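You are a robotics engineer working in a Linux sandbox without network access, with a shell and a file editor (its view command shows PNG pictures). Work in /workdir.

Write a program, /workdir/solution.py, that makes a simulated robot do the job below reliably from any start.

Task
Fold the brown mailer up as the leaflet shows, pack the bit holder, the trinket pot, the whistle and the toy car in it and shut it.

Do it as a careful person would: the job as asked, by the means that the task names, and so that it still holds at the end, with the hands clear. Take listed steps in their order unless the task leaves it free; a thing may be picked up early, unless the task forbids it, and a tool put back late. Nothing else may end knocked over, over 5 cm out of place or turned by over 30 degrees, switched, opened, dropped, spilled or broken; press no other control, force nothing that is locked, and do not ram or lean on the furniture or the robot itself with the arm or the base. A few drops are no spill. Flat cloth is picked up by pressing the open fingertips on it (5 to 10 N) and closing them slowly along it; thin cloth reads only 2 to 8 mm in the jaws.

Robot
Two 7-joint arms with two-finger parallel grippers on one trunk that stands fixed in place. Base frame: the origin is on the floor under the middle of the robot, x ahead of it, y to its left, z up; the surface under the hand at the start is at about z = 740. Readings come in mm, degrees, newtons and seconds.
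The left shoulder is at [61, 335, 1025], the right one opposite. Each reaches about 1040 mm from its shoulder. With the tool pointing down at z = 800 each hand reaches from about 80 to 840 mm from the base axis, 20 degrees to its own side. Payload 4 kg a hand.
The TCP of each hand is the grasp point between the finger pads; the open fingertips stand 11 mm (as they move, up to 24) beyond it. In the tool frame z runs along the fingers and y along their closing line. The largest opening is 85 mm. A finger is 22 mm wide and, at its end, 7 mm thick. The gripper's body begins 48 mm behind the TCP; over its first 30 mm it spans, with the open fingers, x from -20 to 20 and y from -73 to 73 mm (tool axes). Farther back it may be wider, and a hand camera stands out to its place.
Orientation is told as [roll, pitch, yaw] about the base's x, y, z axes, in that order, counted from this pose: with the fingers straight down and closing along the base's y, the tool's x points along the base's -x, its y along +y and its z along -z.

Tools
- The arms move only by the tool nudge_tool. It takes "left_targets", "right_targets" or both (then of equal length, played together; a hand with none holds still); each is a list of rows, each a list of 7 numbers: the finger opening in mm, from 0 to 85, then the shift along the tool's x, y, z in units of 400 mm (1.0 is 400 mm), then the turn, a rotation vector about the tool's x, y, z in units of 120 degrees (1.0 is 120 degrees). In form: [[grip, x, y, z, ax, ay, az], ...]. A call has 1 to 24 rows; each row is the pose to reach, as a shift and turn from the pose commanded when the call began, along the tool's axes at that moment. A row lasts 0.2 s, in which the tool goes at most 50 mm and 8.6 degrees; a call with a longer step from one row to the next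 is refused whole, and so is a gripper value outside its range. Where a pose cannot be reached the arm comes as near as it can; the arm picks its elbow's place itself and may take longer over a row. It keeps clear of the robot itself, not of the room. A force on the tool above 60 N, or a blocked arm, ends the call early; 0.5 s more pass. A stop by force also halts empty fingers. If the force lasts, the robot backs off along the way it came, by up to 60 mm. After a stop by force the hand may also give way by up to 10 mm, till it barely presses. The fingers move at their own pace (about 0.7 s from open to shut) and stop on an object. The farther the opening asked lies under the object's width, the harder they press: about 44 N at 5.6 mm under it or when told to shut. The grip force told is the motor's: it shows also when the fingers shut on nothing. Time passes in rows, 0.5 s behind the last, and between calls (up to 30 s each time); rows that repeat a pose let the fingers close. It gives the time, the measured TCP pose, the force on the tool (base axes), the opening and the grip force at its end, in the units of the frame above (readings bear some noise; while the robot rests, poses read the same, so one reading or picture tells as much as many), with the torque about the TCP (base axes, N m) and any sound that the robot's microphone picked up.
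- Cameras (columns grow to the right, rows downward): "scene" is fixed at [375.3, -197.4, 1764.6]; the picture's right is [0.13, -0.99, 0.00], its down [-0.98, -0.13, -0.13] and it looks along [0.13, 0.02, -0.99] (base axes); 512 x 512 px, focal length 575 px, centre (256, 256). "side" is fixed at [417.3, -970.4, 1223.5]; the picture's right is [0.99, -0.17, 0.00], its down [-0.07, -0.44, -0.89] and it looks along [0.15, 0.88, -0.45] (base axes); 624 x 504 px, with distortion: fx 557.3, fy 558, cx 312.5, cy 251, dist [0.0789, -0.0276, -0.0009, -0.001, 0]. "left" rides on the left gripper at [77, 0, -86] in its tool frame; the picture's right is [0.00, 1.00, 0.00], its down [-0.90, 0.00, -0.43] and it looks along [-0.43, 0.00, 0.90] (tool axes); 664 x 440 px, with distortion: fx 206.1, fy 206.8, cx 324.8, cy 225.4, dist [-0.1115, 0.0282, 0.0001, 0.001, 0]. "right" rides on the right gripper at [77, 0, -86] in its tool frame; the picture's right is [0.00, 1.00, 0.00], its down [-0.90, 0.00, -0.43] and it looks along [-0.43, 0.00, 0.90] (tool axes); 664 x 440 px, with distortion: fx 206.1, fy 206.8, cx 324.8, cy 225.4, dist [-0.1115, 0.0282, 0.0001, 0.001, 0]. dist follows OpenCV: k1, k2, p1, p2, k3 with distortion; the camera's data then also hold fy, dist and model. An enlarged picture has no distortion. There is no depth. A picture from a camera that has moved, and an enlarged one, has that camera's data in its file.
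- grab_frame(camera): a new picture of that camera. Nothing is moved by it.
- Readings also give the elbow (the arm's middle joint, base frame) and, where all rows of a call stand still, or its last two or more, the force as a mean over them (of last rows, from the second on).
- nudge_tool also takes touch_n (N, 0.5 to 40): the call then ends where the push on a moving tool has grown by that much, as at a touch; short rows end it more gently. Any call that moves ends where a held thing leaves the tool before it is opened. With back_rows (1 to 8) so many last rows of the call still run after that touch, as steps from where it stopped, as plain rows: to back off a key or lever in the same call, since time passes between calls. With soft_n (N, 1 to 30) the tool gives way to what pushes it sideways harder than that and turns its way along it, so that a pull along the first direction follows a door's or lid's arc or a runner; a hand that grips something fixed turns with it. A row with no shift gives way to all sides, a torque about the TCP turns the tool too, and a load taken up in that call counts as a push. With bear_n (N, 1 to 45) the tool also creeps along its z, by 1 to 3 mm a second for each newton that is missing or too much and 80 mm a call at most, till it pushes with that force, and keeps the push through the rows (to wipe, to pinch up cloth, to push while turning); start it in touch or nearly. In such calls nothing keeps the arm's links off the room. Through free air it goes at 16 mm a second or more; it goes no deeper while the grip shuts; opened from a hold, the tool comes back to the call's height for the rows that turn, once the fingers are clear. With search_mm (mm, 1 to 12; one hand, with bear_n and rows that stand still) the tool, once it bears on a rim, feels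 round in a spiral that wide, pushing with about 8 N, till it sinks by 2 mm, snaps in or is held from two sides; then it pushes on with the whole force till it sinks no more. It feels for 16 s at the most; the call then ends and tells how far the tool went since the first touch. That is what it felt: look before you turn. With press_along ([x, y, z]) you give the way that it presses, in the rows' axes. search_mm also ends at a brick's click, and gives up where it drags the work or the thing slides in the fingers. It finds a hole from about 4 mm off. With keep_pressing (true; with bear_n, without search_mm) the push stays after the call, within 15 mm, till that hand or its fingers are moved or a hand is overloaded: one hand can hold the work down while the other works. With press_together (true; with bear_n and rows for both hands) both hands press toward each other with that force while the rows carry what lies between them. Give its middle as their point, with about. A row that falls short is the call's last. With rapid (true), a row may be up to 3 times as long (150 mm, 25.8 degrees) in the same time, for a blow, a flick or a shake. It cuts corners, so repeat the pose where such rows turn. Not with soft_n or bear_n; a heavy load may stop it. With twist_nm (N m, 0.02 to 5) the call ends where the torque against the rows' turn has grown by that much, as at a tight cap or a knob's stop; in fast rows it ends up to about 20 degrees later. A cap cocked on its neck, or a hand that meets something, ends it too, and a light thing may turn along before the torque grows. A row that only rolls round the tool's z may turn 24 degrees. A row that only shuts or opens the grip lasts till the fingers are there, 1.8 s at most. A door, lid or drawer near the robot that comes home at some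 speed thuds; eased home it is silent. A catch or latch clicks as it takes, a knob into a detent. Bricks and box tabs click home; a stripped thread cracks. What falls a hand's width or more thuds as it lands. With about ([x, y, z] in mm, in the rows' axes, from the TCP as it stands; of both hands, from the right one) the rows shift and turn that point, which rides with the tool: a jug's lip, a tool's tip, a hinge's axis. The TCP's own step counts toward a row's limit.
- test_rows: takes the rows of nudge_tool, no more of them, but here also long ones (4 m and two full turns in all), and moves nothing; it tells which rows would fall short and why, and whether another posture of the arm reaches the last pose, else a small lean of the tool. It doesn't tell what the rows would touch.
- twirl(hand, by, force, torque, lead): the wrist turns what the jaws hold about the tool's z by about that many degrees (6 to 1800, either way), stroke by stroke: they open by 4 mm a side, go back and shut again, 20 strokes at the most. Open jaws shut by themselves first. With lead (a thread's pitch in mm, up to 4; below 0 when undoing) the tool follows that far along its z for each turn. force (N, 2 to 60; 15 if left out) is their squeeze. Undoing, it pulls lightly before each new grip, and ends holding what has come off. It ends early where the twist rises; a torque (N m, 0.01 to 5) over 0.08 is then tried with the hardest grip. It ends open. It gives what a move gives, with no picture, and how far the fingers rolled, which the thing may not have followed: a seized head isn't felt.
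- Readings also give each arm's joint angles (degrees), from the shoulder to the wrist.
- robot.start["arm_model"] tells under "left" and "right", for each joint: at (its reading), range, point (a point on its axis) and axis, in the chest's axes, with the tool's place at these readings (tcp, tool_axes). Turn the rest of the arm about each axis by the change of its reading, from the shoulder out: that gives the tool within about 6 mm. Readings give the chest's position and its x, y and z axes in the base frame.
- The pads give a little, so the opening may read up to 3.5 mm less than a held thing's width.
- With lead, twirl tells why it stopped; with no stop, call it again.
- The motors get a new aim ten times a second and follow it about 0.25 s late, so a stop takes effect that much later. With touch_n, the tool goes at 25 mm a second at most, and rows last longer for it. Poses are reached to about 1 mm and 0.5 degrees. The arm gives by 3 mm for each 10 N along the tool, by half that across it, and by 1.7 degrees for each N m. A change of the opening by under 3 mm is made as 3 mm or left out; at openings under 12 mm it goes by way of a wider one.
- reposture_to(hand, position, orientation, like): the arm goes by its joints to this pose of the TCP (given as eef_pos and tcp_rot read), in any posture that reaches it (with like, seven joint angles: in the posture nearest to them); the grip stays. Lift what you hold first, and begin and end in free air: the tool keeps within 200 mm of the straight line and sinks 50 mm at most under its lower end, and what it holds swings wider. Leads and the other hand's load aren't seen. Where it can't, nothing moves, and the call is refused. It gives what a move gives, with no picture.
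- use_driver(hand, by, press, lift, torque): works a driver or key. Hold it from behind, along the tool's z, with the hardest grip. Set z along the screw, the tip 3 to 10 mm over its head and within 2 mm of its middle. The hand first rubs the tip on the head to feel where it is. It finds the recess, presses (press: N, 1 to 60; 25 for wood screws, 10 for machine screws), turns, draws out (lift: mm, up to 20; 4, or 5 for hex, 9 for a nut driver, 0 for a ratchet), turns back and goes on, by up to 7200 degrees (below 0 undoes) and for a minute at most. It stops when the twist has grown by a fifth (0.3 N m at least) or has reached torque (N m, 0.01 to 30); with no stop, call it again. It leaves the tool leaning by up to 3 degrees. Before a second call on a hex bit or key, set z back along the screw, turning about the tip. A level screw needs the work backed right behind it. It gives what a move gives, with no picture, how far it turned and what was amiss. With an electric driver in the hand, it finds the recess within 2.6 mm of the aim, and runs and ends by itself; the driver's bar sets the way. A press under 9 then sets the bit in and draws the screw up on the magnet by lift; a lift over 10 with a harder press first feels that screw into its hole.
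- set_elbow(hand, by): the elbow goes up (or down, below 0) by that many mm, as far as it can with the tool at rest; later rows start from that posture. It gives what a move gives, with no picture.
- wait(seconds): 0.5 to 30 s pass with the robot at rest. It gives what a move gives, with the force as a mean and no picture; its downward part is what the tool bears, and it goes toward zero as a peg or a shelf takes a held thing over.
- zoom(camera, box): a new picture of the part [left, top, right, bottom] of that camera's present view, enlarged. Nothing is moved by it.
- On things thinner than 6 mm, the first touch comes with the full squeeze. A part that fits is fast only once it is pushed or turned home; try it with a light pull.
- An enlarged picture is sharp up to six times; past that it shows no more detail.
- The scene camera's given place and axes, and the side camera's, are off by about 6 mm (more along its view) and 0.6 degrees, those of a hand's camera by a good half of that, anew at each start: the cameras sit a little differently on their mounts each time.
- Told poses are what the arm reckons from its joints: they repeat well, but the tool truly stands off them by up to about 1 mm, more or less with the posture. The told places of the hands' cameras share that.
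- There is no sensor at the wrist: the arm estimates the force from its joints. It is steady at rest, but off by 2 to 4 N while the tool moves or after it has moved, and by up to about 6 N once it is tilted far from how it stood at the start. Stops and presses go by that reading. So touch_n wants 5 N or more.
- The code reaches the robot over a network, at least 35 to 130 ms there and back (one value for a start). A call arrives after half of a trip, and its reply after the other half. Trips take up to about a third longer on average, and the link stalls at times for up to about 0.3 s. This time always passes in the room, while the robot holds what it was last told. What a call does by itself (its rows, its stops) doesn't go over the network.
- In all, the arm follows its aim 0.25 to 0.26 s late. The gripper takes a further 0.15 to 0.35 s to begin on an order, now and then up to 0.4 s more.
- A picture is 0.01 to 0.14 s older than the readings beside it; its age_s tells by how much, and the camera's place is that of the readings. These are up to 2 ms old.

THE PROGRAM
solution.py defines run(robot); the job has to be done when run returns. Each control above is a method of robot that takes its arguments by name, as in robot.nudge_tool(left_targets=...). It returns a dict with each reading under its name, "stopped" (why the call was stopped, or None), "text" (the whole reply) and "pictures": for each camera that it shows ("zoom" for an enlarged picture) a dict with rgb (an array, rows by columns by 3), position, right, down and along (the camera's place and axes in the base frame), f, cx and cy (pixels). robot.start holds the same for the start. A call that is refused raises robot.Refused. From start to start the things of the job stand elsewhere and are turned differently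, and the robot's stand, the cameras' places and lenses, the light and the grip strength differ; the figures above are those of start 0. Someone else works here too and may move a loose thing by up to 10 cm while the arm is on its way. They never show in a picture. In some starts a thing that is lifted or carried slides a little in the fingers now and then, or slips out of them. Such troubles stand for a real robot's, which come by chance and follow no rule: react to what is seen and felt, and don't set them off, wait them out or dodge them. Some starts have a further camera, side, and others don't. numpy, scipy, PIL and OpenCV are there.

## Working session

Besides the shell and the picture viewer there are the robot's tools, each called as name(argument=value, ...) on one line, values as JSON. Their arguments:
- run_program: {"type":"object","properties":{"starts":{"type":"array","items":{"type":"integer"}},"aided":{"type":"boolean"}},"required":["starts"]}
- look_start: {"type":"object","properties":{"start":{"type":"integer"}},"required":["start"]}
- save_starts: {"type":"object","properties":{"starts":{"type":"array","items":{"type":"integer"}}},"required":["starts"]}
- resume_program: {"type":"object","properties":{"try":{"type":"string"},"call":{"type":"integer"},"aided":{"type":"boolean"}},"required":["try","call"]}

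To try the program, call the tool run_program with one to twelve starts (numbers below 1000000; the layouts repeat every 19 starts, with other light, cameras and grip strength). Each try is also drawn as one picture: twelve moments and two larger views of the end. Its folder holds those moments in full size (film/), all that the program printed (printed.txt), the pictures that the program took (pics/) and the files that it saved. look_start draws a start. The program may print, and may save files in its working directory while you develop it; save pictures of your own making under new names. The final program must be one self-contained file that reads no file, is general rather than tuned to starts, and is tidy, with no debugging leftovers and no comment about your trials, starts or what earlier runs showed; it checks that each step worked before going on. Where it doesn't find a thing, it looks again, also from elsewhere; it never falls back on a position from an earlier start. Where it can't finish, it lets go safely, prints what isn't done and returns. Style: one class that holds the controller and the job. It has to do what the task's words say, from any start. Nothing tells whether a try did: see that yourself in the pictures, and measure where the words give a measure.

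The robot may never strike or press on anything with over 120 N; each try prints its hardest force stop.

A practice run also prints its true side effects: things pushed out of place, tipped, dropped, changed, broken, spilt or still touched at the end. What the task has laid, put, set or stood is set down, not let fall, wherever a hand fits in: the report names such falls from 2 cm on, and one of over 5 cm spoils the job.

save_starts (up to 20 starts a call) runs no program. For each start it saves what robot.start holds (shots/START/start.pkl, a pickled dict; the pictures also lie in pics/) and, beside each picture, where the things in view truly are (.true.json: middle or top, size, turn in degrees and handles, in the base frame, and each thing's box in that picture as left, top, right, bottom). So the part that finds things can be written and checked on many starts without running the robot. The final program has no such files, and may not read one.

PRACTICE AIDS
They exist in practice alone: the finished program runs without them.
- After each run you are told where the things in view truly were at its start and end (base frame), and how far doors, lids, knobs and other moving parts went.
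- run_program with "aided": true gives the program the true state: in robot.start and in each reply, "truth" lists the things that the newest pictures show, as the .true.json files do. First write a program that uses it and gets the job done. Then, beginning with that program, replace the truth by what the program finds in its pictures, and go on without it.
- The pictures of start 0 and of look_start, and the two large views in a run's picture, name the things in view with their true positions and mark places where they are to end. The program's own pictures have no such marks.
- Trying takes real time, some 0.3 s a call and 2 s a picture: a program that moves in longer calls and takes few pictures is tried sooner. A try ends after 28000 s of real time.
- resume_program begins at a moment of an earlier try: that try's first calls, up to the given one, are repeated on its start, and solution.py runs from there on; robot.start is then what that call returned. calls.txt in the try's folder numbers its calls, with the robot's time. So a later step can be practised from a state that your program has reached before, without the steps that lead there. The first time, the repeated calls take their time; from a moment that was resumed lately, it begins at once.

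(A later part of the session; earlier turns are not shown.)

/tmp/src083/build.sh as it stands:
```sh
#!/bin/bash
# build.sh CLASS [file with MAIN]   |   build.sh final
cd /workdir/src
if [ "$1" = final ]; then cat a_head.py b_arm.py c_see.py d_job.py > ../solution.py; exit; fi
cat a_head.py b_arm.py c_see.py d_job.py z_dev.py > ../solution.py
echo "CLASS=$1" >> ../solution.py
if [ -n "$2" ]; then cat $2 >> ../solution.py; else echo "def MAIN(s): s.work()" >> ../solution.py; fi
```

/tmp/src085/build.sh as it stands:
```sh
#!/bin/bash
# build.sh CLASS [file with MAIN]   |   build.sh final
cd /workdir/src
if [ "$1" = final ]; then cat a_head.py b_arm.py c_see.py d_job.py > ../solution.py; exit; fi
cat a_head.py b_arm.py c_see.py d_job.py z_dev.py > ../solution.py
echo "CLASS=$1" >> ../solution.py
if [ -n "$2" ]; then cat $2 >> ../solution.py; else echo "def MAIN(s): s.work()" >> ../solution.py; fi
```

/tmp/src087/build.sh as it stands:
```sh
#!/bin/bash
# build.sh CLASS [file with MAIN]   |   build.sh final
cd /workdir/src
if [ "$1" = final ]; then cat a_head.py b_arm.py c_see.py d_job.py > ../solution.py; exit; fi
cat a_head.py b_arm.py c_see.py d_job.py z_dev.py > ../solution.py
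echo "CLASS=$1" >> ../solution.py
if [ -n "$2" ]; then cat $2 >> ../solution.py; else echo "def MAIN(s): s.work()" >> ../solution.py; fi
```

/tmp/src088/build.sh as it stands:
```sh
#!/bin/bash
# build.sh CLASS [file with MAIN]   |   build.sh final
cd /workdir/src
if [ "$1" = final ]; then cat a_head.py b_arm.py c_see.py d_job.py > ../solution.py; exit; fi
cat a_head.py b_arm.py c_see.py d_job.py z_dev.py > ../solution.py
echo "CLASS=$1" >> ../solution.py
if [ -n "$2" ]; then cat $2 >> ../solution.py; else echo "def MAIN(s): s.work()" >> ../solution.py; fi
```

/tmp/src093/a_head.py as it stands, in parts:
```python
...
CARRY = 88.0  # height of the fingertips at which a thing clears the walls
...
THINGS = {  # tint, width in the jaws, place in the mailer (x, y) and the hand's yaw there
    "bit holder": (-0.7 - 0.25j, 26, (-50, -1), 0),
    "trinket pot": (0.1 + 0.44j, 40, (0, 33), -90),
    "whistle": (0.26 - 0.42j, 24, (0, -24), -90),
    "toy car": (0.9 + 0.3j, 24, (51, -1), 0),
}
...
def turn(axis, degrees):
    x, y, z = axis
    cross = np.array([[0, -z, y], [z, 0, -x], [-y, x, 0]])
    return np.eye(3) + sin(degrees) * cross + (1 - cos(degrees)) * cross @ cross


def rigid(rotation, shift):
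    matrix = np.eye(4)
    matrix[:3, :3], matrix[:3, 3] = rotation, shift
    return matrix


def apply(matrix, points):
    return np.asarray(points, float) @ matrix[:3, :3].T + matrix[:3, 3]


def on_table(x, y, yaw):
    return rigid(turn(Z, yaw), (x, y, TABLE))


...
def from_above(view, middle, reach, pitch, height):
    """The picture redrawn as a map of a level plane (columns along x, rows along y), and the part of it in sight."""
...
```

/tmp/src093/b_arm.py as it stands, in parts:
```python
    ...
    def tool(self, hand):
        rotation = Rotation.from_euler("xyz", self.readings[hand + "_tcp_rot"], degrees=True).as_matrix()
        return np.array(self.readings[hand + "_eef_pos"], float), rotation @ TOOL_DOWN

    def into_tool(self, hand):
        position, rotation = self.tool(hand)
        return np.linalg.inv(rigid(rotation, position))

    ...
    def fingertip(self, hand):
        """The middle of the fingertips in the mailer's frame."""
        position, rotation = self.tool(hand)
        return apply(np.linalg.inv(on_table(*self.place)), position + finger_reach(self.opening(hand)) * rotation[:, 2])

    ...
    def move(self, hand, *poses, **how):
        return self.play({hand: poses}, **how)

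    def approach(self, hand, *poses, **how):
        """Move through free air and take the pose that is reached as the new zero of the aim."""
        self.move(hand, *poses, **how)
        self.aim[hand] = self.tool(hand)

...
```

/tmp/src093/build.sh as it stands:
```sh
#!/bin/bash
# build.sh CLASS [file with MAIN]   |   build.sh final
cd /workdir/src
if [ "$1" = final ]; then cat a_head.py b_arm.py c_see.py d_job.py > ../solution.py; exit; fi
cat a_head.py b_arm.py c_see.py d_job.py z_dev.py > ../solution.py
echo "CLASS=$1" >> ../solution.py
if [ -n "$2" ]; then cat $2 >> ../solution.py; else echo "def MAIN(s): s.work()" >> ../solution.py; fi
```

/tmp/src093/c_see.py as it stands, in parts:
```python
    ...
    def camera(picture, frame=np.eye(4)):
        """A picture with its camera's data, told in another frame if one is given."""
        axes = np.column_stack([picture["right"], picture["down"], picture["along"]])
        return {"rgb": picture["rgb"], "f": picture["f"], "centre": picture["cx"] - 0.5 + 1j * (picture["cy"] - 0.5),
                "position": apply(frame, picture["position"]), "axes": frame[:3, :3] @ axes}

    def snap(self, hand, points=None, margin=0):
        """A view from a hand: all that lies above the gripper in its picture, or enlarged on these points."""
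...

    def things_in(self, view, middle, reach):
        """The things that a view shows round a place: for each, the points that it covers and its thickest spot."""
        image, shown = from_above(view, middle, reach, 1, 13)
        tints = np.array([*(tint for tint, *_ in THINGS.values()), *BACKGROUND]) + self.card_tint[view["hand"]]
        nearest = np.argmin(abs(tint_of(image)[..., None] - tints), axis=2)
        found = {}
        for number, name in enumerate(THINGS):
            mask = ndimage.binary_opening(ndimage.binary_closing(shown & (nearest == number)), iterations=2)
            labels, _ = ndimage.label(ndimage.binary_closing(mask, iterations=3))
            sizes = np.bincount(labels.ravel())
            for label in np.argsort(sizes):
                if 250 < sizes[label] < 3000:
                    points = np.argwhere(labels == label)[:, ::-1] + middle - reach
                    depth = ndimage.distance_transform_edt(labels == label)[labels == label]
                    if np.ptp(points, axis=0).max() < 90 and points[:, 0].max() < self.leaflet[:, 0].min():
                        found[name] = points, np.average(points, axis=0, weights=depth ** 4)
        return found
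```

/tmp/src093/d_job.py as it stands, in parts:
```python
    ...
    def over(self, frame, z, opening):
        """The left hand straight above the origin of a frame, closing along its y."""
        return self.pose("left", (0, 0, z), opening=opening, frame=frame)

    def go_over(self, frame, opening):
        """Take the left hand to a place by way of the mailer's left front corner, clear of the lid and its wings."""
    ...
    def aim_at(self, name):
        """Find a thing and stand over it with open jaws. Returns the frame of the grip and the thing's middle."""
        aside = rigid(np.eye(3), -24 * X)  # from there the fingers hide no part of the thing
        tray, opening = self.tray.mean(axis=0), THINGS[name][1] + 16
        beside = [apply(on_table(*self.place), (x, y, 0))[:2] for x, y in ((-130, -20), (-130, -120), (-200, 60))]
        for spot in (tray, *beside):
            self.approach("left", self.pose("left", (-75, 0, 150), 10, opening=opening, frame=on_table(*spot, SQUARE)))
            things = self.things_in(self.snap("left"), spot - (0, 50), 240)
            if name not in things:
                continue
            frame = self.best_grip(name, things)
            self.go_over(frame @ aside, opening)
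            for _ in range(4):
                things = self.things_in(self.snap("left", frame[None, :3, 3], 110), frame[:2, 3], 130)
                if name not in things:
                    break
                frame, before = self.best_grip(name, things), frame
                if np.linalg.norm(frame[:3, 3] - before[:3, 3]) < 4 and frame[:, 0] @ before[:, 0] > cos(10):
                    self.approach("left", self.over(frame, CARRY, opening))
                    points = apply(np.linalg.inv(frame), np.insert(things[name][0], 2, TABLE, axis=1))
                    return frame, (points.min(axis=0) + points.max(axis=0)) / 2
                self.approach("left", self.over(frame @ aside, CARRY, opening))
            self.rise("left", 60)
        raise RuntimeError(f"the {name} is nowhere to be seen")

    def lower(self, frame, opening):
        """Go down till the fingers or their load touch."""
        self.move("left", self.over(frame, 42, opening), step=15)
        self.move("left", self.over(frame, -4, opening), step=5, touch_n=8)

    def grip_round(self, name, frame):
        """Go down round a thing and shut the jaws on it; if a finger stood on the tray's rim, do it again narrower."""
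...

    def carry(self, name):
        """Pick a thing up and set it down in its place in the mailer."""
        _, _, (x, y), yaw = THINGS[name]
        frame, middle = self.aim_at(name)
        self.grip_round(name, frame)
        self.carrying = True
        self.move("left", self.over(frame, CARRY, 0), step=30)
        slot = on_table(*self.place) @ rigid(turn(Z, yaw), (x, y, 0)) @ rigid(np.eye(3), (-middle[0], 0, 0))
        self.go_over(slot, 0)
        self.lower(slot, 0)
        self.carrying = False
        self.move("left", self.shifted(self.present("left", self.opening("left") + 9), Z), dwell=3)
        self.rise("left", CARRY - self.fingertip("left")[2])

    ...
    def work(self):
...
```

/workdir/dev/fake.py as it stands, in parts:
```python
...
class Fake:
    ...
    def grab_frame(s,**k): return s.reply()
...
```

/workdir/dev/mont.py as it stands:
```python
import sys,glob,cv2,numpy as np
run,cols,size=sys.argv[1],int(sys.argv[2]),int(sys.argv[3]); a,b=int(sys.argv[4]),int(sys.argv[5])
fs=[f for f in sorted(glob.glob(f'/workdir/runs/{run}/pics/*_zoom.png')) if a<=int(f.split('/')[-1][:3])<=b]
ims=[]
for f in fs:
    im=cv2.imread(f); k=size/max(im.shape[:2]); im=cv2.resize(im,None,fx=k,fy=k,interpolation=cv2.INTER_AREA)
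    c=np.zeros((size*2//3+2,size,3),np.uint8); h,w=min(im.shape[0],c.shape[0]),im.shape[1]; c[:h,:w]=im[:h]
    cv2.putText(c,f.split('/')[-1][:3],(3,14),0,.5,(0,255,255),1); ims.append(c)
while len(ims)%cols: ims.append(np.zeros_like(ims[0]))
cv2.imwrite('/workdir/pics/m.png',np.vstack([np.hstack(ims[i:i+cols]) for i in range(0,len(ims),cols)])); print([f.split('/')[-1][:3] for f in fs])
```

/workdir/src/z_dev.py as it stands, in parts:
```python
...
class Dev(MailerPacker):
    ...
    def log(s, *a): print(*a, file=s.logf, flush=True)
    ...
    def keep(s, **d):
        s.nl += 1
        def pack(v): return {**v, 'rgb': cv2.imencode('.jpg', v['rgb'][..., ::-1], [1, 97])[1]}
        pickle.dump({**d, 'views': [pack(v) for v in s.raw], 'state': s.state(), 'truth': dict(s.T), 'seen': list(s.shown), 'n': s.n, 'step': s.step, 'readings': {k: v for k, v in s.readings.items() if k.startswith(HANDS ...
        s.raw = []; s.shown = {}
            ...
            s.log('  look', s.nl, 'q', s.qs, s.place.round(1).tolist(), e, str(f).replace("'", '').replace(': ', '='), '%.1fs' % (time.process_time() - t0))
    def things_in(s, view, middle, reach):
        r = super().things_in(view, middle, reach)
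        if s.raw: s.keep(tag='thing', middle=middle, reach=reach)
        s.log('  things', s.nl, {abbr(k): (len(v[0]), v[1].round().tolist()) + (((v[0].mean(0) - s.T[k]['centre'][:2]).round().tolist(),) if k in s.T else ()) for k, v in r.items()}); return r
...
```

run_program(starts=[19005,855000], aided=true)

```text
start 19005: the program ran to its end; ended at 842 s after 517 calls; force stops 0; side effects: none; picture: runs/094_start19005/film.png
truly, at the start (base frame, mm): brown mailer middle [327.0, -187.0, 741.0], turned -96.0 degrees; bit holder middle [382.0, 170.0, 753.0], turned -86.0 degrees; brown mailer inside top [331.0, -187.0, 743.0], turned -96.0 degrees; trinket pot middle [481.0, 157.0, 753.0], turned -79.0 degrees; whistle middle [430.0, 193.0, 752.0], turned -94.0 degrees; toy car middle [541.0, 184.0, 754.0], turned -83.0 degrees; order tray middle [456.0, 177.0, 746.0], turned -89.0 degrees; brown mailer back wall middle [417.0, -195.0, 741.0], turned to -0.0 degrees (shut 90.0, open 0.0); brown mailer left back ear middle [428.0, -74.0, 741.0], turned to 0.0 degrees (shut 90.0, open 0.0); brown mailer lid middle [506.0, -204.0, 741.0], turned to -0.0 degrees (shut 90.0, open 0.0); brown mailer left lid wing middle [518.0, -96.0, 741.0], turned to 0.0 degrees (shut 90.0, open 0.0); brown mailer left outer wall middle [340.0, -60.0, 741.0], turned to 0.0 degrees (shut 90.0, open 0.0); brown mailer left wall top middle [343.0, -27.0, 741.0], turned to 0.0 degrees (shut 90.0, open 0.0); brown mailer tuck flap middle [590.0, -213.0, 741.0], turned to -0.0 degrees (shut 90.0, open 0.0); brown mailer left inner wall middle [346.0, 4.0, 741.0], turned to 0.0 degrees (shut 90.0, open 0.0); brown mailer right back ear middle [404.0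, -317.0, 741.0], turned to 0.0 degrees (shut 90.0, open 0.0)
truly, at the end (base frame, mm): brown mailer middle [446.0, -120.0, 741.0], turned -94.0 degrees; bit holder middle [449.0, -71.0, 752.0], turned -95.0 degrees; brown mailer inside top [450.0, -121.0, 743.0], turned -94.0 degrees; trinket pot middle [478.0, -124.0, 752.0], turned 145.0 degrees; whistle middle [421.0, -116.0, 751.0], turned -175.0 degrees; toy car middle [440.0, -171.0, 753.0], turned -95.0 degrees; brown mailer left wall top middle [453.0, -25.0, 800.0], turned to 83.3 degrees (shut 90.0, open 0.0); brown mailer right wall top middle [438.0, -215.0, 800.0], turned to 84.0 degrees (shut 90.0, open 0.0); brown mailer left outer wall middle [453.0, -22.0, 771.0], turned to 89.6 degrees (shut 90.0, open 0.0); brown mailer right outer wall middle [438.0, -218.0, 771.0], turned to 89.5 degrees (shut 90.0, open 0.0); brown mailer left lid wing middle [453.0, -34.0, 776.0], turned to 90.3 degrees (shut 90.0, open 0.0); brown mailer right front ear middle [404.0, -212.0, 770.0], turned to 89.5 degrees (shut 90.0, open 0.0); brown mailer left inner wall middle [453.0, -29.0, 772.0], turned to 95.9 degrees (shut 90.0, open 0.0); brown mailer right lid wing middle [439.0, -206.0, 776.0], turned to 91.5 degrees (shut 90.0, open 0.0); brown mailer right inner wall middle [439.0, -211.0, 772.0], turned to 95.3 degrees (shut 90.0, open 0.0); brown mailer left front ear middle [419.0, -23.0, 770.0], turned to 89.5 degrees (shut 90.0, open 0.0)
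truly, parts that move: brown mailer back wall turns from 90 (shut) to 0 (open) degrees: -0 at the start, -0 to 138.7 on the way, 91 at the end; brown mailer left back ear turns from 90 (shut) to 0 (open) degrees: 0 at the start, -8.2 to 128.9 on the way, 89.6 at the end; brown mailer lid turns from 90 (shut) to 0 (open) degrees: -0 at the start, -68 to 91.2 on the way, 91.2 at the end; brown mailer left lid wing turns from 90 (shut) to 0 (open) degrees: 0 at the start, -1 to 155.9 on the way, 90.3 at the end; brown mailer left outer wall turns from 90 (shut) to 0 (open) degrees: 0 at the start, 0 to 101 on the way, 89.6 at the end; brown mailer left wall top turns from 90 (shut) to 0 (open) degrees: 0 at the start, 0 to 96.4 on the way, 83.3 at the end; brown mailer tuck flap turns from 90 (shut) to 0 (open) degrees: -0 at the start, -0 to 111.4 on the way, 88.4 at the end; brown mailer left inner wall turns from 90 (shut) to 0 (open) degrees: 0 at the start, 0 to 109.6 on the way, 95.9 at the end
FAILED folding the right wing calls 346 365
The mailer is folded, packed and shut.
elbow 100 at 242 calls 517

start 855000: the program ran to its end; ended at 856 s after 540 calls; force stops 0; side effects: none; picture: runs/094_start855000/film.png
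truly, at the start (base frame, mm): brown mailer middle [473.0, -188.0, 741.0], turned 143.0 degrees; bit holder middle [431.0, 65.0, 753.0], turned -87.0 degrees; brown mailer inside top [471.0, -192.0, 743.0], turned 143.0 degrees; trinket pot middle [530.0, 50.0, 753.0], turned -80.0 degrees; whistle middle [479.0, 87.0, 752.0], turned -95.0 degrees; toy car middle [590.0, 75.0, 754.0], turned -84.0 degrees; brown mailer left outer wall middle [575.0, -265.0, 741.0], turned to 0.0 degrees (shut 90.0, open 0.0); brown mailer front wall middle [528.0, -116.0, 741.0], turned to 0.0 degrees (shut 90.0, open 0.0); brown mailer back wall middle [418.0, -261.0, 741.0], turned to -0.0 degrees (shut 90.0, open 0.0); brown mailer left front ear middle [624.0, -191.0, 741.0], turned to -0.0 degrees (shut 90.0, open 0.0); brown mailer left wall top middle [601.0, -285.0, 741.0], turned to 0.0 degrees (shut 90.0, open 0.0); brown mailer left back ear middle [517.0, -333.0, 741.0], turned to 0.0 degrees (shut 90.0, open 0.0); brown mailer left inner wall middle [626.0, -304.0, 741.0], turned to 0.0 degrees (shut 90.0, open 0.0); brown mailer right outer wall middle [371.0, -111.0, 741.0], turned to 0.0 degrees (shut 90.0, open 0.0); order tray middle [505.0, 70.0, 746.0], turned -90.0 degrees; brown mailer right front ear middle [429.0, -43.0, 741.0], turned to -0.0 degrees (shut 90.0, open 0.0)
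truly, at the end (base frame, mm): brown mailer middle [482.0, -174.0, 741.0], turned -97.0 degrees; bit holder middle [487.0, -126.0, 752.0], turned -97.0 degrees; brown mailer inside top [486.0, -175.0, 743.0], turned -97.0 degrees; trinket pot middle [515.0, -180.0, 752.0], turned 141.0 degrees; whistle middle [456.0, -168.0, 751.0], turned -175.0 degrees; toy car middle [474.0, -225.0, 753.0], turned -97.0 degrees; brown mailer right wall top middle [470.0, -269.0, 800.0], turned to 84.3 degrees (shut 90.0, open 0.0); brown mailer left wall top middle [494.0, -80.0, 800.0], turned to 83.0 degrees (shut 90.0, open 0.0); order tray middle [506.0, 70.0, 746.0], turned -90.0 degrees; brown mailer right outer wall middle [470.0, -272.0, 771.0], turned to 89.5 degrees (shut 90.0, open 0.0); brown mailer left outer wall middle [494.0, -76.0, 771.0], turned to 89.6 degrees (shut 90.0, open 0.0); brown mailer right lid wing middle [471.0, -260.0, 776.0], turned to 90.6 degrees (shut 90.0, open 0.0); brown mailer right front ear middle [436.0, -264.0, 770.0], turned to 89.5 degrees (shut 90.0, open 0.0); brown mailer left lid wing middle [493.0, -88.0, 776.0], turned to 90.5 degrees (shut 90.0, open 0.0); brown mailer right inner wall middle [471.0, -265.0, 772.0], turned to 94.9 degrees (shut 90.0, open 0.0); brown mailer left front ear middle [460.0, -75.0, 770.0], turned to 89.5 degrees (shut 90.0, open 0.0)
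truly, parts that move: brown mailer left outer wall turns from 90 (shut) to 0 (open) degrees: 0 at the start, 0 to 100.9 on the way, 89.6 at the end; brown mailer front wall turns from 90 (shut) to 0 (open) degrees: 0 at the start, 0 to 131.6 on the way, 89.1 at the end; brown mailer back wall turns from 90 (shut) to 0 (open) degrees: -0 at the start, -0 to 139.5 on the way, 91.3 at the end; brown mailer left front ear turns from 90 (shut) to 0 (open) degrees: -0 at the start, -0 to 130.7 on the way, 89.5 at the end; brown mailer left wall top turns from 90 (shut) to 0 (open) degrees: 0 at the start, 0 to 98 on the way, 83 at the end; brown mailer left back ear turns from 90 (shut) to 0 (open) degrees: 0 at the start, -9.9 to 128.1 on the way, 89.6 at the end; brown mailer left inner wall turns from 90 (shut) to 0 (open) degrees: 0 at the start, 0 to 108.9 on the way, 96.2 at the end; brown mailer right outer wall turns from 90 (shut) to 0 (open) degrees: 0 at the start, 0 to 96.6 on the way, 89.5 at the end
The mailer is folded, packed and shut.
elbow 93 at 471 calls 540
```

```bash
cd /workdir; for r in 094_start19005 094_start855000; do echo $r; awk '/carry bit holder/,/carry trinket/' runs/$r/log.txt | sed 's/#.*//' | cut -c1-200; done; python3 dev/mont.py 093_start855000 4 400 440 540
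```

```text
094_start19005
  carry bit holder
[411] 689 aim_at L(-365.9,-22.7,149.6|2,1,1|42)  <BH tool [51.2, 73.5, 170.4] box [-283.0, -89.0, 13.0] yaw -86.0 tilt 0> 
  things 59 {'BH': (1553, [382.0, 170.0], [0.0, 0.0]), 'TP': (1575, [482.0, 157.0], [1.0, -0.0]), 'whistle': (667, [430.0, 180.0], [2.0, -6.0]), 'TC': (1298, [540.0, 184.0], [-1.0, -1.0])}
[413] 691 go_over L(-306.6,-92.8,88.0|-0,-1,1|42)  <BH tool [24.0, 1.0, 97.1] box [-283.0, -89.0, 13.0] yaw -86.0 tilt 0> 
  things 60 {'BH': (1484, [383.0, 171.0], [1.0, 1.0]), 'TP': (1741, [482.0, 157.0], [1.0, 0.0]), 'whistle': (744, [431.0, 181.0], [3.0, -5.0])}
[415] 692 aim_at L(-283.8,-89.1,88.2|-0,-1,1|42)  <BH tool [0.8, 0.2, 97.4] box [-283.0, -89.0, 13.0] yaw -86.0 tilt 0> 
[416] 693 lower L(-284.1,-89.1,42.3|0,-1,2|42)  <BH tool [0.7, 0.6, 51.5] box [-283.0, -89.0, 13.0] yaw -86.0 tilt 0> 
[417] 696 lower L(-283.8,-88.1,3.9|0,1,1|42)  <BH tool [0.4, 1.4, 13.1] box [-283.0, -89.0, 13.0] yaw -86.0 tilt 0> stopped in row 10 (left hand): the force on the tool changed by as much as was asked
[418] 697 grip_round L(-283.8,-89.3,8.1|-1,-0,-1|42)  <BH tool [0.6, 0.3, 17.3] box [-283.0, -89.0, 13.0] yaw -86.0 tilt 0> 
[419] 698 grip_round L(-283.8,-89.0,7.3|-0,-1,0|26)  <BH tool [0.6, 0.6, 18.2] box [-283.0, -89.0, 13.0] yaw -86.0 tilt 0> 
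[420] 700 carry L(-283.6,-89.5,88.9|0,-1,1|26)  <BH tool [0.4, 0.1, 18.8] box [-283.0, -89.0, 94.0] yaw -86.0 tilt 0> 
[421] 702 go_over L(-49.2,-2.5,87.8|-1,-1,0|26)  <BH tool [1.0, -0.1, 18.7] box [-48.0, -2.0, 93.0] yaw -95.0 tilt 0> 
[422] 703 lower L(-50.6,-0.6,41.5|-1,-1,-0|26)  <BH tool [0.3, -0.1, 18.4] box [-50.0, -1.0, 47.0] yaw -95.0 tilt 0> 
[423] 706 lower L(-50.4,-0.2,6.4|1,-1,3|26)  <BH tool [1.0, 0.2, 18.3] box [-49.0, -0.0, 12.0] yaw -95.0 tilt 0> stopped in row 10 (left hand): the force on the tool changed by as much as was asked; t
[424] 707 carry L(-50.7,-0.3,8.1|1,-1,1|35)  <BH tool [0.3, 0.3, 19.2] box [-50.0, -1.0, 12.0] yaw -95.0 tilt 0> 
[425] 708 carry L(-50.6,-0.9,88.1|-1,-0,0|35)  <BH tool [0.2, -0.5, 99.2] box [-50.0, -1.0, 12.0] yaw -95.0 tilt 0> 
[426] 709 retire L(-50.7,-0.8,145.2|1,-1,1|35)  <BH tool [0.3, -0.5, 156.3] box [-50.0, -1.0, 12.0] yaw -95.0 tilt 0> 
[427] 711 retire L(-199.6,-14.3,165.3|1,-2,2|0)  <BH tool [87.5, -12.7, 219.3] box [-50.0, -1.0, 12.0] yaw -95.0 tilt 0> 
  look 61 q [0.59] [444.8, -120.7, -95.1] err [0.7, -0.1, -0.1] {} 0.9s
  things 61 {'BH': (1498, [448.0, -73.0], [-1.0, -2.0])}
  things 61 {'BH': (1734, [449.0, -72.0], [-0.0, -1.0])}
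  packed ['bit holder']
  carry trinket pot
094_start855000
  carry bit holder
[436] 708 aim_at L(-319.7,-15.6,149.6|1,-0,0|42)  <BH tool [54.4, 74.1, 170.4] box [-232.0, -79.0, 13.0] yaw -87.0 tilt 0> 
  things 65 {'BH': (1539, [430.0, 65.0], [-1.0, -1.0]), 'TP': (1561, [540.0, 107.0], [0.0, -0.0]), 'whistle': (558, [477.0, 73.0], [1.0, -7.0]), 'TC': (1308, [589.0, 76.0], [-1.0, 0.0])}
[438] 710 go_over L(-255.7,-83.9,87.8|2,1,2|42)  <BH tool [24.2, 0.2, 97.0] box [-232.0, -79.0, 13.0] yaw -87.0 tilt 0> 
  things 66 {'BH': (1482, [430.0, 65.0], [-1.0, 0.0]), 'TP': (1740, [538.0, 106.0], [-2.0, -1.0]), 'whistle': (710, [478.0, 74.0], [2.0, -5.0])}
[440] 710 aim_at L(-231.7,-80.8,87.8|1,1,2|42)  <BH tool [0.0, -2.1, 97.0] box [-232.0, -79.0, 13.0] yaw -87.0 tilt 0> 
[441] 712 lower L(-232.3,-80.1,42.3|1,-0,2|42)  <BH tool [0.3, -0.8, 51.5] box [-232.0, -79.0, 13.0] yaw -87.0 tilt 0> 
[442] 714 lower L(-232.4,-79.9,4.0|-0,-2,2|42)  <BH tool [0.5, -0.7, 13.2] box [-232.0, -79.0, 13.0] yaw -87.0 tilt 0> stopped in row 10 (left hand): the force on the tool changed by as much as was as
[443] 715 grip_round L(-231.9,-81.3,7.7|0,-2,1|42)  <BH tool [0.2, -2.1, 16.9] box [-232.0, -79.0, 13.0] yaw -87.0 tilt 0> 
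[444] 717 grip_round L(-231.9,-80.6,7.6|0,-3,2|26)  <BH tool [0.1, -0.4, 18.5] box [-232.0, -80.0, 13.0] yaw -88.0 tilt 0> 
[445] 718 carry L(-231.8,-80.9,88.3|1,1,-0|26)  <BH tool [-0.0, 0.3, 18.2] box [-232.0, -81.0, 94.0] yaw -88.0 tilt 0> 
[446] 720 go_over L(-49.9,-2.0,88.1|-1,2,-1|26)  <BH tool [-0.3, -0.6, 18.0] box [-50.0, -1.0, 94.0] yaw -97.0 tilt 0> 
[447] 722 lower L(-50.1,-1.3,41.6|0,0,1|26)  <BH tool [-0.0, 0.2, 18.5] box [-50.0, -1.0, 47.0] yaw -97.0 tilt 0> 
[448] 724 lower L(-49.7,-0.8,6.7|0,-1,2|26)  <BH tool [-0.6, -0.4, 18.6] box [-50.0, -0.0, 12.0] yaw -97.0 tilt 0> stopped in row 10 (left hand): the force on the tool changed by as much as was asked;
[449] 726 carry L(-49.7,-0.7,8.4|1,-1,1|35)  <BH tool [-0.6, -0.3, 19.5] box [-50.0, -0.0, 12.0] yaw -97.0 tilt 0> 
[450] 727 carry L(-50.0,-1.0,88.0|1,1,0|35)  <BH tool [-0.4, -0.4, 99.1] box [-50.0, -0.0, 12.0] yaw -97.0 tilt 0> 
[451] 728 retire L(-49.7,-1.2,145.5|-0,1,1|35)  <BH tool [-0.8, -0.7, 156.6] box [-50.0, -0.0, 12.0] yaw -97.0 tilt 0> 
[452] 729 retire L(-199.6,-15.6,164.4|-0,-0,0|0)  <BH tool [88.0, -13.9, 218.5] box [-50.0, -0.0, 12.0] yaw -97.0 tilt 0> 
  look 67 q [0.62] [481.2, -175.0, -96.7] err [1.1, -0.6, 0.3] {} 0.8s
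  things 67 {'BH': (1527, [486.0, -128.0], [-1.0, -3.0])}
  things 67 {'BH': (1716, [486.0, -127.0], [-1.0, -2.0])}
  packed ['bit holder']
  carry trinket pot
['440', '445', '446', '456', '457', '459', '460', '465', '466', '480', '481', '483', '484', '486', '488', '503', '504', '506', '509', '523', '524', '526', '528']
```

View /workdir/pics/m.png

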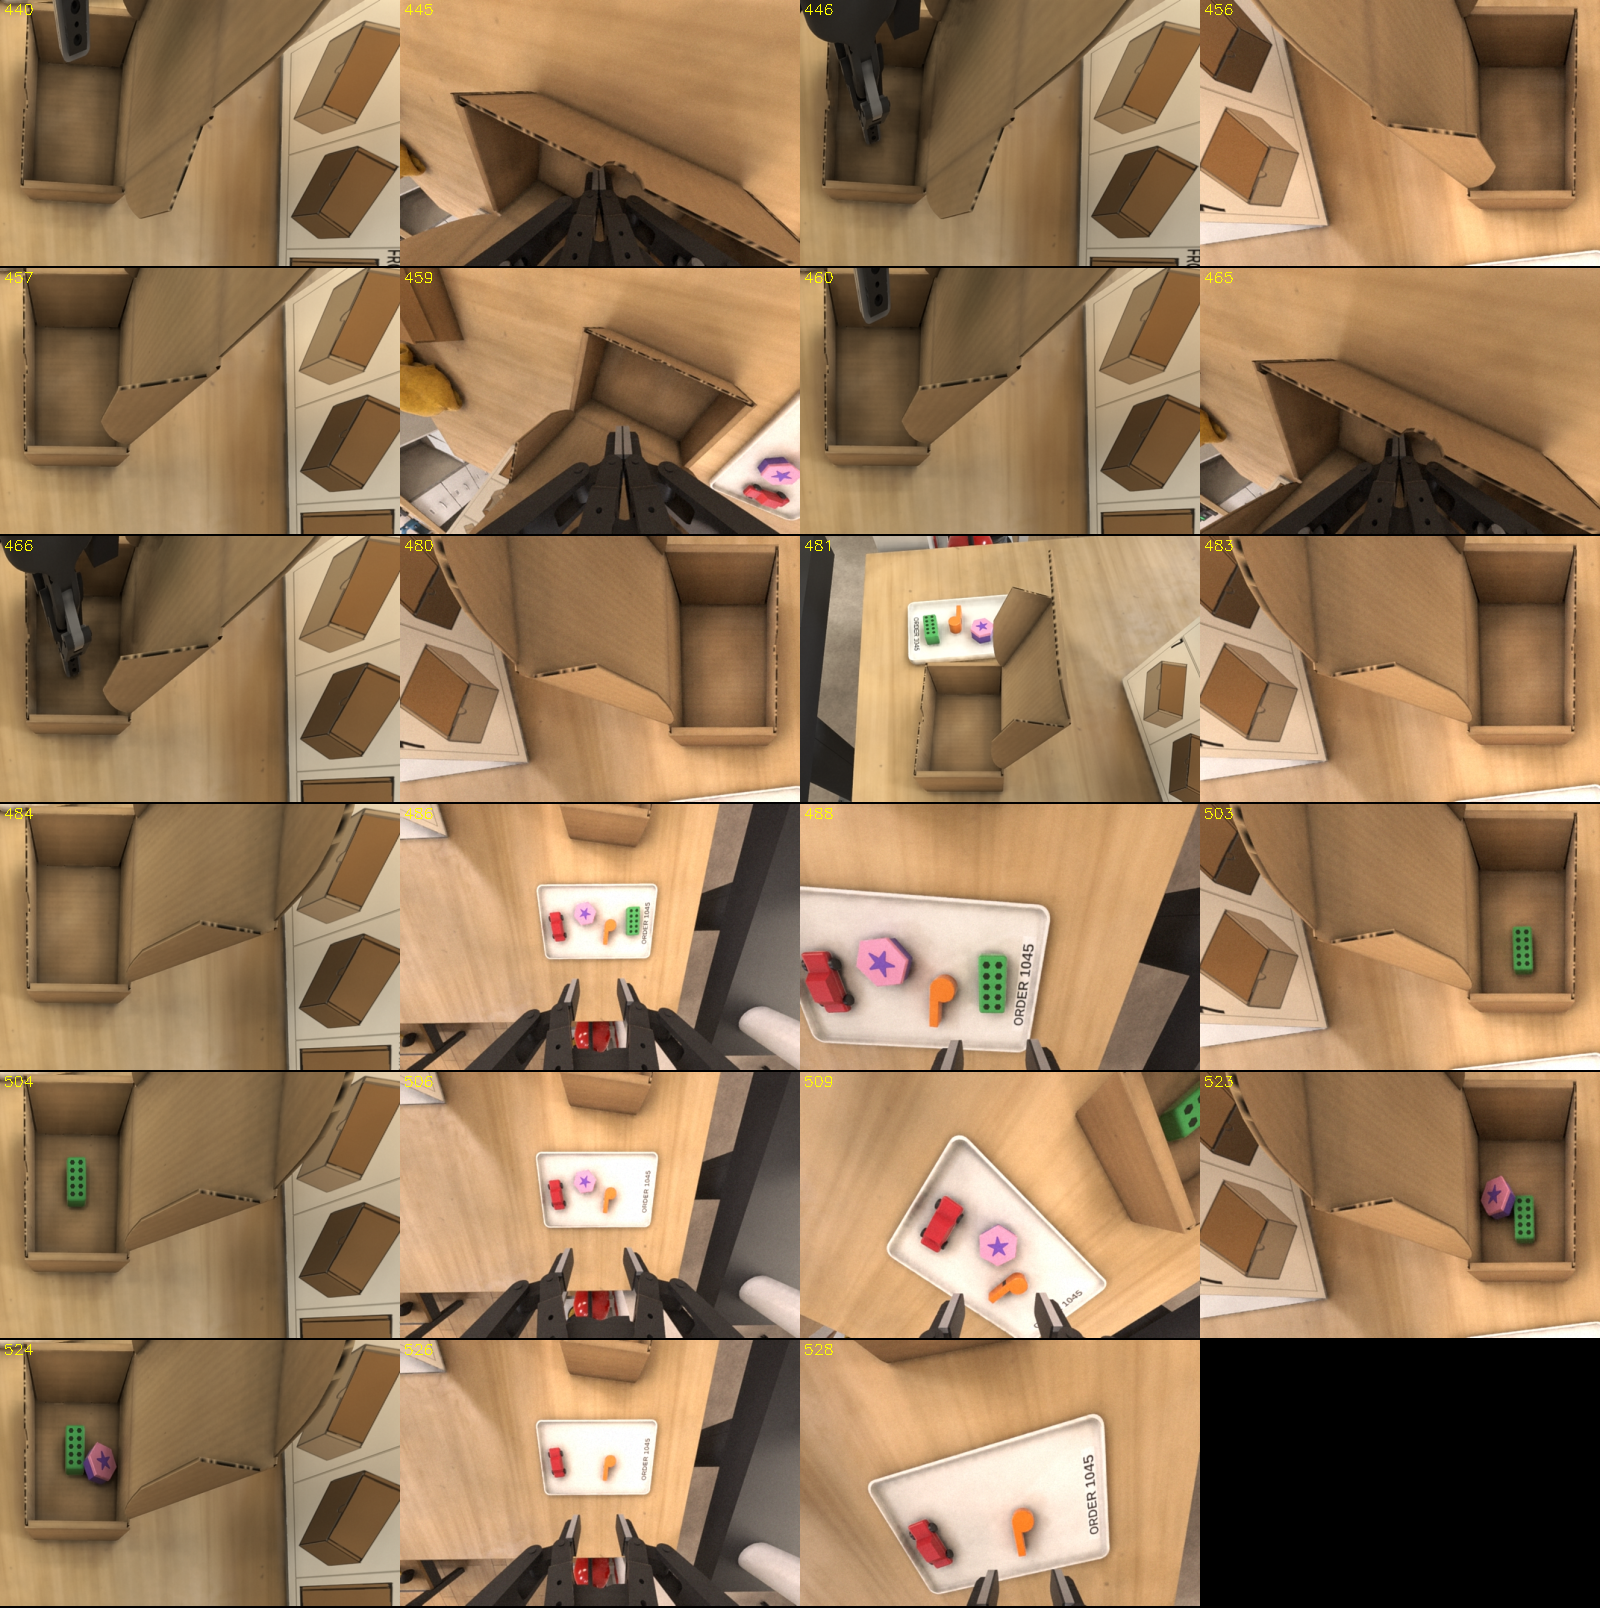

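```bash
cd /workdir; sed -n 392,420p runs/093_start19005/calls.txt | tr '\n' ';'; cat > solution.py <<'E'
import cv2
def run(robot):
    print(robot.start['left_eef_pos'], robot.start['left_tcp_rot'], robot.start['left_width'])
    r = robot.grab_frame(camera='left')
    t = r['truth']; t = t.get('things', t) if isinstance(t, dict) else t
    for x in t:
        if 'mailer' not in x['name']: print(x['name'], x['centre'], x.get('yaw'), x.get('tilt'))
E
```

```text
392 658.5 s nudge_tool;393 661.0 s nudge_tool;394 662.1 s nudge_tool;395 662.2 s zoom;396 662.3 s zoom;397 666.5 s nudge_tool;398 666.7 s zoom;399 666.8 s zoom;400 669.1 s nudge_tool;401 669.2 s zoom;402 670.8 s nudge_tool;403 670.9 s zoom;404 672.5 s nudge_tool;405 674.9 s nudge_tool;406 677.5 s nudge_tool;407 678.3 s nudge_tool;408 679.9 s nudge_tool;409 681.2 s nudge_tool;410 683.8 s nudge_tool;411 685.2 s nudge_tool;412 687.9 s nudge_tool;413 689.2 s nudge_tool;414 690.2 s nudge_tool;415 692.0 s nudge_tool;416 693.3 s nudge_tool;417 693.4 s zoom;418 693.5 s zoom;419 696.6 s nudge_tool;420 696.7 s zoom;
```

resume_program(try="093_start19005", call=407, aided=true)

```text
start 19005: the program ran to its end; ended at 678 s after 1 calls; force stops 0; side effects: none; picture: runs/095_start19005/film.png
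truly, at the start (base frame, mm): brown mailer middle [327.0, -187.0, 741.0], turned -96.0 degrees; bit holder middle [382.0, 170.0, 753.0], turned -86.0 degrees; brown mailer inside top [331.0, -187.0, 743.0], turned -96.0 degrees; trinket pot middle [481.0, 157.0, 753.0], turned -79.0 degrees; whistle middle [430.0, 193.0, 752.0], turned -94.0 degrees; toy car middle [541.0, 184.0, 754.0], turned -83.0 degrees; order tray middle [456.0, 177.0, 746.0], turned -89.0 degrees; brown mailer back wall middle [417.0, -195.0, 741.0], turned to -0.0 degrees (shut 90.0, open 0.0); brown mailer left back ear middle [428.0, -74.0, 741.0], turned to 0.0 degrees (shut 90.0, open 0.0); brown mailer lid middle [506.0, -204.0, 741.0], turned to -0.0 degrees (shut 90.0, open 0.0); brown mailer left lid wing middle [518.0, -96.0, 741.0], turned to 0.0 degrees (shut 90.0, open 0.0); brown mailer left outer wall middle [340.0, -60.0, 741.0], turned to 0.0 degrees (shut 90.0, open 0.0); brown mailer left wall top middle [343.0, -27.0, 741.0], turned to 0.0 degrees (shut 90.0, open 0.0); brown mailer tuck flap middle [590.0, -213.0, 741.0], turned to -0.0 degrees (shut 90.0, open 0.0); brown mailer left inner wall middle [346.0, 4.0, 741.0], turned to 0.0 degrees (shut 90.0, open 0.0); brown mailer right back ear middle [404.0, -317.0, 741.0], turned to 0.0 degrees (shut 90.0, open 0.0)
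truly, at the end (base frame, mm): brown mailer middle [450.0, -125.0, 741.0], turned -94.0 degrees; bit holder middle [382.0, 200.0, 753.0], turned -86.0 degrees; brown mailer inside top [454.0, -125.0, 743.0], turned -94.0 degrees; trinket pot middle [481.0, 157.0, 753.0], turned -79.0 degrees; whistle middle [430.0, 193.0, 752.0], turned -94.0 degrees; toy car middle [541.0, 184.0, 754.0], turned -83.0 degrees; order tray middle [456.0, 177.0, 746.0], turned -89.0 degrees; brown mailer right lid wing middle [520.0, -217.0, 863.0], turned to 88.7 degrees (shut 90.0, open 0.0); brown mailer right wall top middle [444.0, -220.0, 800.0], turned to 84.0 degrees (shut 90.0, open 0.0); brown mailer right outer wall middle [443.0, -223.0, 771.0], turned to 89.5 degrees (shut 90.0, open 0.0); brown mailer right front ear middle [409.0, -217.0, 769.0], turned to 89.5 degrees (shut 90.0, open 0.0); brown mailer right inner wall middle [444.0, -216.0, 772.0], turned to 95.2 degrees (shut 90.0, open 0.0); brown mailer right back ear middle [478.0, -222.0, 769.0], turned to 89.5 degrees (shut 90.0, open 0.0); brown mailer left front ear middle [421.0, -27.0, 769.0], turned to 89.5 degrees (shut 90.0, open 0.0); brown mailer left outer wall middle [456.0, -26.0, 771.0], turned to 89.6 degrees (shut 90.0, open 0.0); brown mailer left wall top middle [456.0, -30.0, 800.0], turned to 83.1 degrees (shut 90.0, open 0.0)
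truly, parts that move: brown mailer back wall turns from 90 (shut) to 0 (open) degrees: -0 at the start, -0 to 141 on the way, 89.7 at the end; brown mailer left back ear turns from 90 (shut) to 0 (open) degrees: 0 at the start, -13 to 128.4 on the way, 89.5 at the end; brown mailer lid turns from 90 (shut) to 0 (open) degrees: -0 at the start, -68.6 to 5.1 on the way, -32 at the end; brown mailer left lid wing turns from 90 (shut) to 0 (open) degrees: 0 at the start, -0.3 to 154.8 on the way, 89 at the end; brown mailer left outer wall turns from 90 (shut) to 0 (open) degrees: 0 at the start, 0 to 98.7 on the way, 89.6 at the end; brown mailer left wall top turns from 90 (shut) to 0 (open) degrees: 0 at the start, -0.1 to 98.5 on the way, 83.1 at the end; brown mailer tuck flap turns from 90 (shut) to 0 (open) degrees: -0 at the start, -0 to 111.7 on the way, 57 at the end; brown mailer left inner wall turns from 90 (shut) to 0 (open) degrees: 0 at the start, 0 to 110 on the way, 96.1 at the end
[382.5, 170.0, 769.8] [0.1, 0.1, 94.2] 42.2
bit holder [382.0, 200.0, 753.0] -86.0 0
trinket pot [481.0, 157.0, 753.0] -79.0 0
whistle [430.0, 193.0, 752.0] -94.0 0
toy car [541.0, 184.0, 754.0] -83.0 0
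order tray [456.0, 177.0, 746.0] -89.0 0
```

```bash
cd /workdir; python3 - <<'E'
p='src/c_see.py'; t=open(p).read()
t=t.replace("def things_in(self, view, middle, reach):","def things_in(self, view, middle, reach, height=13):")
t=t.replace("image, shown = from_above(view, middle, reach, 1, 13)","image, shown = from_above(view, middle, reach, 1, height)")
open(p,'w').write(t)
p='src/z_dev.py'; t=open(p).read()
t=t.replace("""    def things_in(s, view, middle, reach):
        r = super().things_in(view, middle, reach)
        if s.raw: s.keep(tag='thing', middle=middle, reach=reach)""","""    def in_jaws(s, name):
        r = super().in_jaws(name); c = apply(s.into_tool('left'), s.T[name]['centre']).round(1).tolist() if name in s.T else None
        s.log('  in_jaws', name, round(float(r), 1), 'true', c, 'middle', getattr(s, 'middle', None)); return r
    def aim_at(s, name):
        f, m = super().aim_at(name); s.middle = np.round(m, 1).tolist(); return f, m
    def things_in(s, view, middle, reach, *h):
        r = super().things_in(view, middle, reach, *h)
        if s.raw: s.keep(tag='thing', middle=middle, reach=reach, height=h)""")
open(p,'w').write(t)
p='src/d_job.py'; t=open(p).read()
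old=t[t.index("    def carry(self, name):"):t.index("        self.lower(slot, 0)")]
new='''    def in_jaws(self, name):
        """How far the middle of the gripped thing lies from that of the fingers, toward the camera."""
        position, rotation = self.tool("left")
        view = {**self.snap("left", position[None], 70), "screens": []}
        things = self.things_in(view, position[:2], 70, self.fingertip("left")[2] + 11)
        if name not in things:
            raise RuntimeError(f"the {name} is not seen in the jaws")
        along = (things[name][0] - position[:2]) @ rotation[:2, 0]
        return (along.min() + along.max()) / 2

    def carry(self, name):
        """Pick a thing up and set it down in its place in the mailer, allowing for how it sits in the jaws."""
        _, _, (x, y), yaw = THINGS[name]
        frame, middle = self.aim_at(name)
        self.grip_round(name, frame)
        gripped = self.in_jaws(name)
        if abs(gripped - middle) > 9:
            raise RuntimeError(f"the {name} has moved and is gripped too near its end")
        self.carrying = True
        self.move("left", self.over(frame, CARRY, 0), step=30)
        slot = on_table(*self.place) @ rigid(turn(Z, yaw), (x, y, 0))
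        self.go_over(slot @ rigid(np.eye(3), -gripped * X), 0)
        slot = slot @ rigid(np.eye(3), -self.in_jaws(name) * X)
        self.move("left", self.over(slot, CARRY, 0))
'''
t=t.replace(old,new)
t=t.replace("return frame, (points.min(axis=0) + points.max(axis=0)) / 2","return frame, (points[:, 0].min() + points[:, 0].max()) / 2")
t=t.replace('''"""Find a thing and stand over it with open jaws. Returns the frame of the grip and the thing's middle."""''','''"""Find a thing and stand over it with open jaws. Returns the grip's frame and the x of the thing's middle."""''')
open(p,'w').write(t)
E
cat dev/mk.py; cat dev/drop.txt; grep -n "==\|look" runs/094_start19005/log.txt | sed -n '/tuck/,/carry/p' | head -12
```

```text
"""mk.py RUN LOOK 'body' : build Dev with the state saved at that look and this MAIN body"""
import sys,pickle,os,textwrap
d=pickle.load(open(f'/workdir/runs/{sys.argv[1]}/look{int(sys.argv[2]):03d}.pkl','rb'))['state']; d.pop('lens')
open('/tmp/main.py','w').write('def MAIN(s):\n    s.restore(%r)\n'%d+textwrap.indent(textwrap.dedent(sys.argv[3]).strip(),'    ')+'\n')
os.system('/workdir/src/build.sh Dev /tmp/main.py')
plan = PLAN
go = s.go_over; carry = s.carry; now = []
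def carry2(name):
    now[:] = [name]; carry(name)
def go2(frame, opening):
    if s.carrying and plan.get(now[0]):
        x, y = plan[now[0]].pop(0)
        f = frame.copy(); f[:3, 3] = apply(on_table(*s.place), (x, y, 0)); go(f, 0)
        s.move('left', s.present('left', 60), dwell=2); s.move('left', s.present('left', 0), dwell=2)
        raise RuntimeError('test drop of ' + now[0])
    go(frame, opening)
s.carry = carry2; s.go_over = go2
s.skip = 'packing'; s.work()
344:== folding the tuck flap call 384
346:  look 55 q [0.69] [445.7, -121.2, -94.8] err [1.2, -0.2, -0.8] {} 0.8s
351:  look 56 q [0.75] [446.6, -121.7, -95.7] err [0.7, 0.7, -1.7] {} 1.0s
364:  look 57 q [0.68] [443.8, -120.0, -95.0] err [0.1, -1.1, -0.0] {lid=-30, tuck=58/57, front=88, back=88} 2.3s
366:== packing the four things call 408
367:  look 58 q [0.6] [444.9, -120.2, -95.3] err [0.2, -0.1, -0.3] {} 0.6s
389:  look 61 q [0.59] [444.8, -120.7, -95.1] err [0.7, -0.1, -0.1] {} 0.9s
411:  look 64 q [0.59] [444.9, -120.3, -95.3] err [0.3, -0.1, -0.3] {} 0.8s
436:  look 68 q [0.6] [444.9, -120.5, -95.3] err [0.5, -0.1, -0.3] {} 0.8s
458:  look 71 q [0.58] [444.9, -120.5, -95.3] err [0.5, -0.0, -0.3] {} 0.9s
462:== shutting the lid call 489
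465:  look 72 q [0.57] [444.9, -120.8, -95.2] err [0.8, -0.1, -0.2] {} 0.7s
```

```bash
cd /workdir; cat > dev/off.txt <<'E'
plan = PLAN
aim = s.aim_at
def aim2(name):
    f, m = aim(name)
    if plan.get(name):
        d = plan[name].pop(0); f = f @ rigid(np.eye(3), (d, 0, 0)); s.log('  OFFSET', name, d)
        s.approach('left', s.over(f, CARRY, THINGS[name][1] + 16))
    return f, m
s.aim_at = aim2
s.skip = 'packing'; s.work()
E
python3 dev/mk.py 094_start19005 57 "$(sed "s/PLAN/{'bit holder':[28,-7],'trinket pot':[12,-6],'whistle':[-12,6],'toy car':[-25,7]}/" dev/off.txt)"; tail -14 solution.py | cut -c1-150
```

```text
    if s.tray is not None: print('elbow', int(s.elbow - s.tray.mean(0)[1]), 'at', getattr(s, 'elbow_at', 0), 'calls', s.n)
CLASS=Dev
def MAIN(s):
    s.restore({'place': [443.85, -119.96, -95.05], 'angles': {'base': 0.0, 'front': 88.0, 'back': 88.0, 'lid': -30.2, 'tuck': 58.2, 'left wing': 89.8,
    plan = {'bit holder':[28,-7],'trinket pot':[12,-6],'whistle':[-12,6],'toy car':[-25,7]}
    aim = s.aim_at
    def aim2(name):
        f, m = aim(name)
        if plan.get(name):
            d = plan[name].pop(0); f = f @ rigid(np.eye(3), (d, 0, 0)); s.log('  OFFSET', name, d)
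            s.approach('left', s.over(f, CARRY, THINGS[name][1] + 16))
        return f, m
    s.aim_at = aim2
    s.skip = 'packing'; s.work()
```

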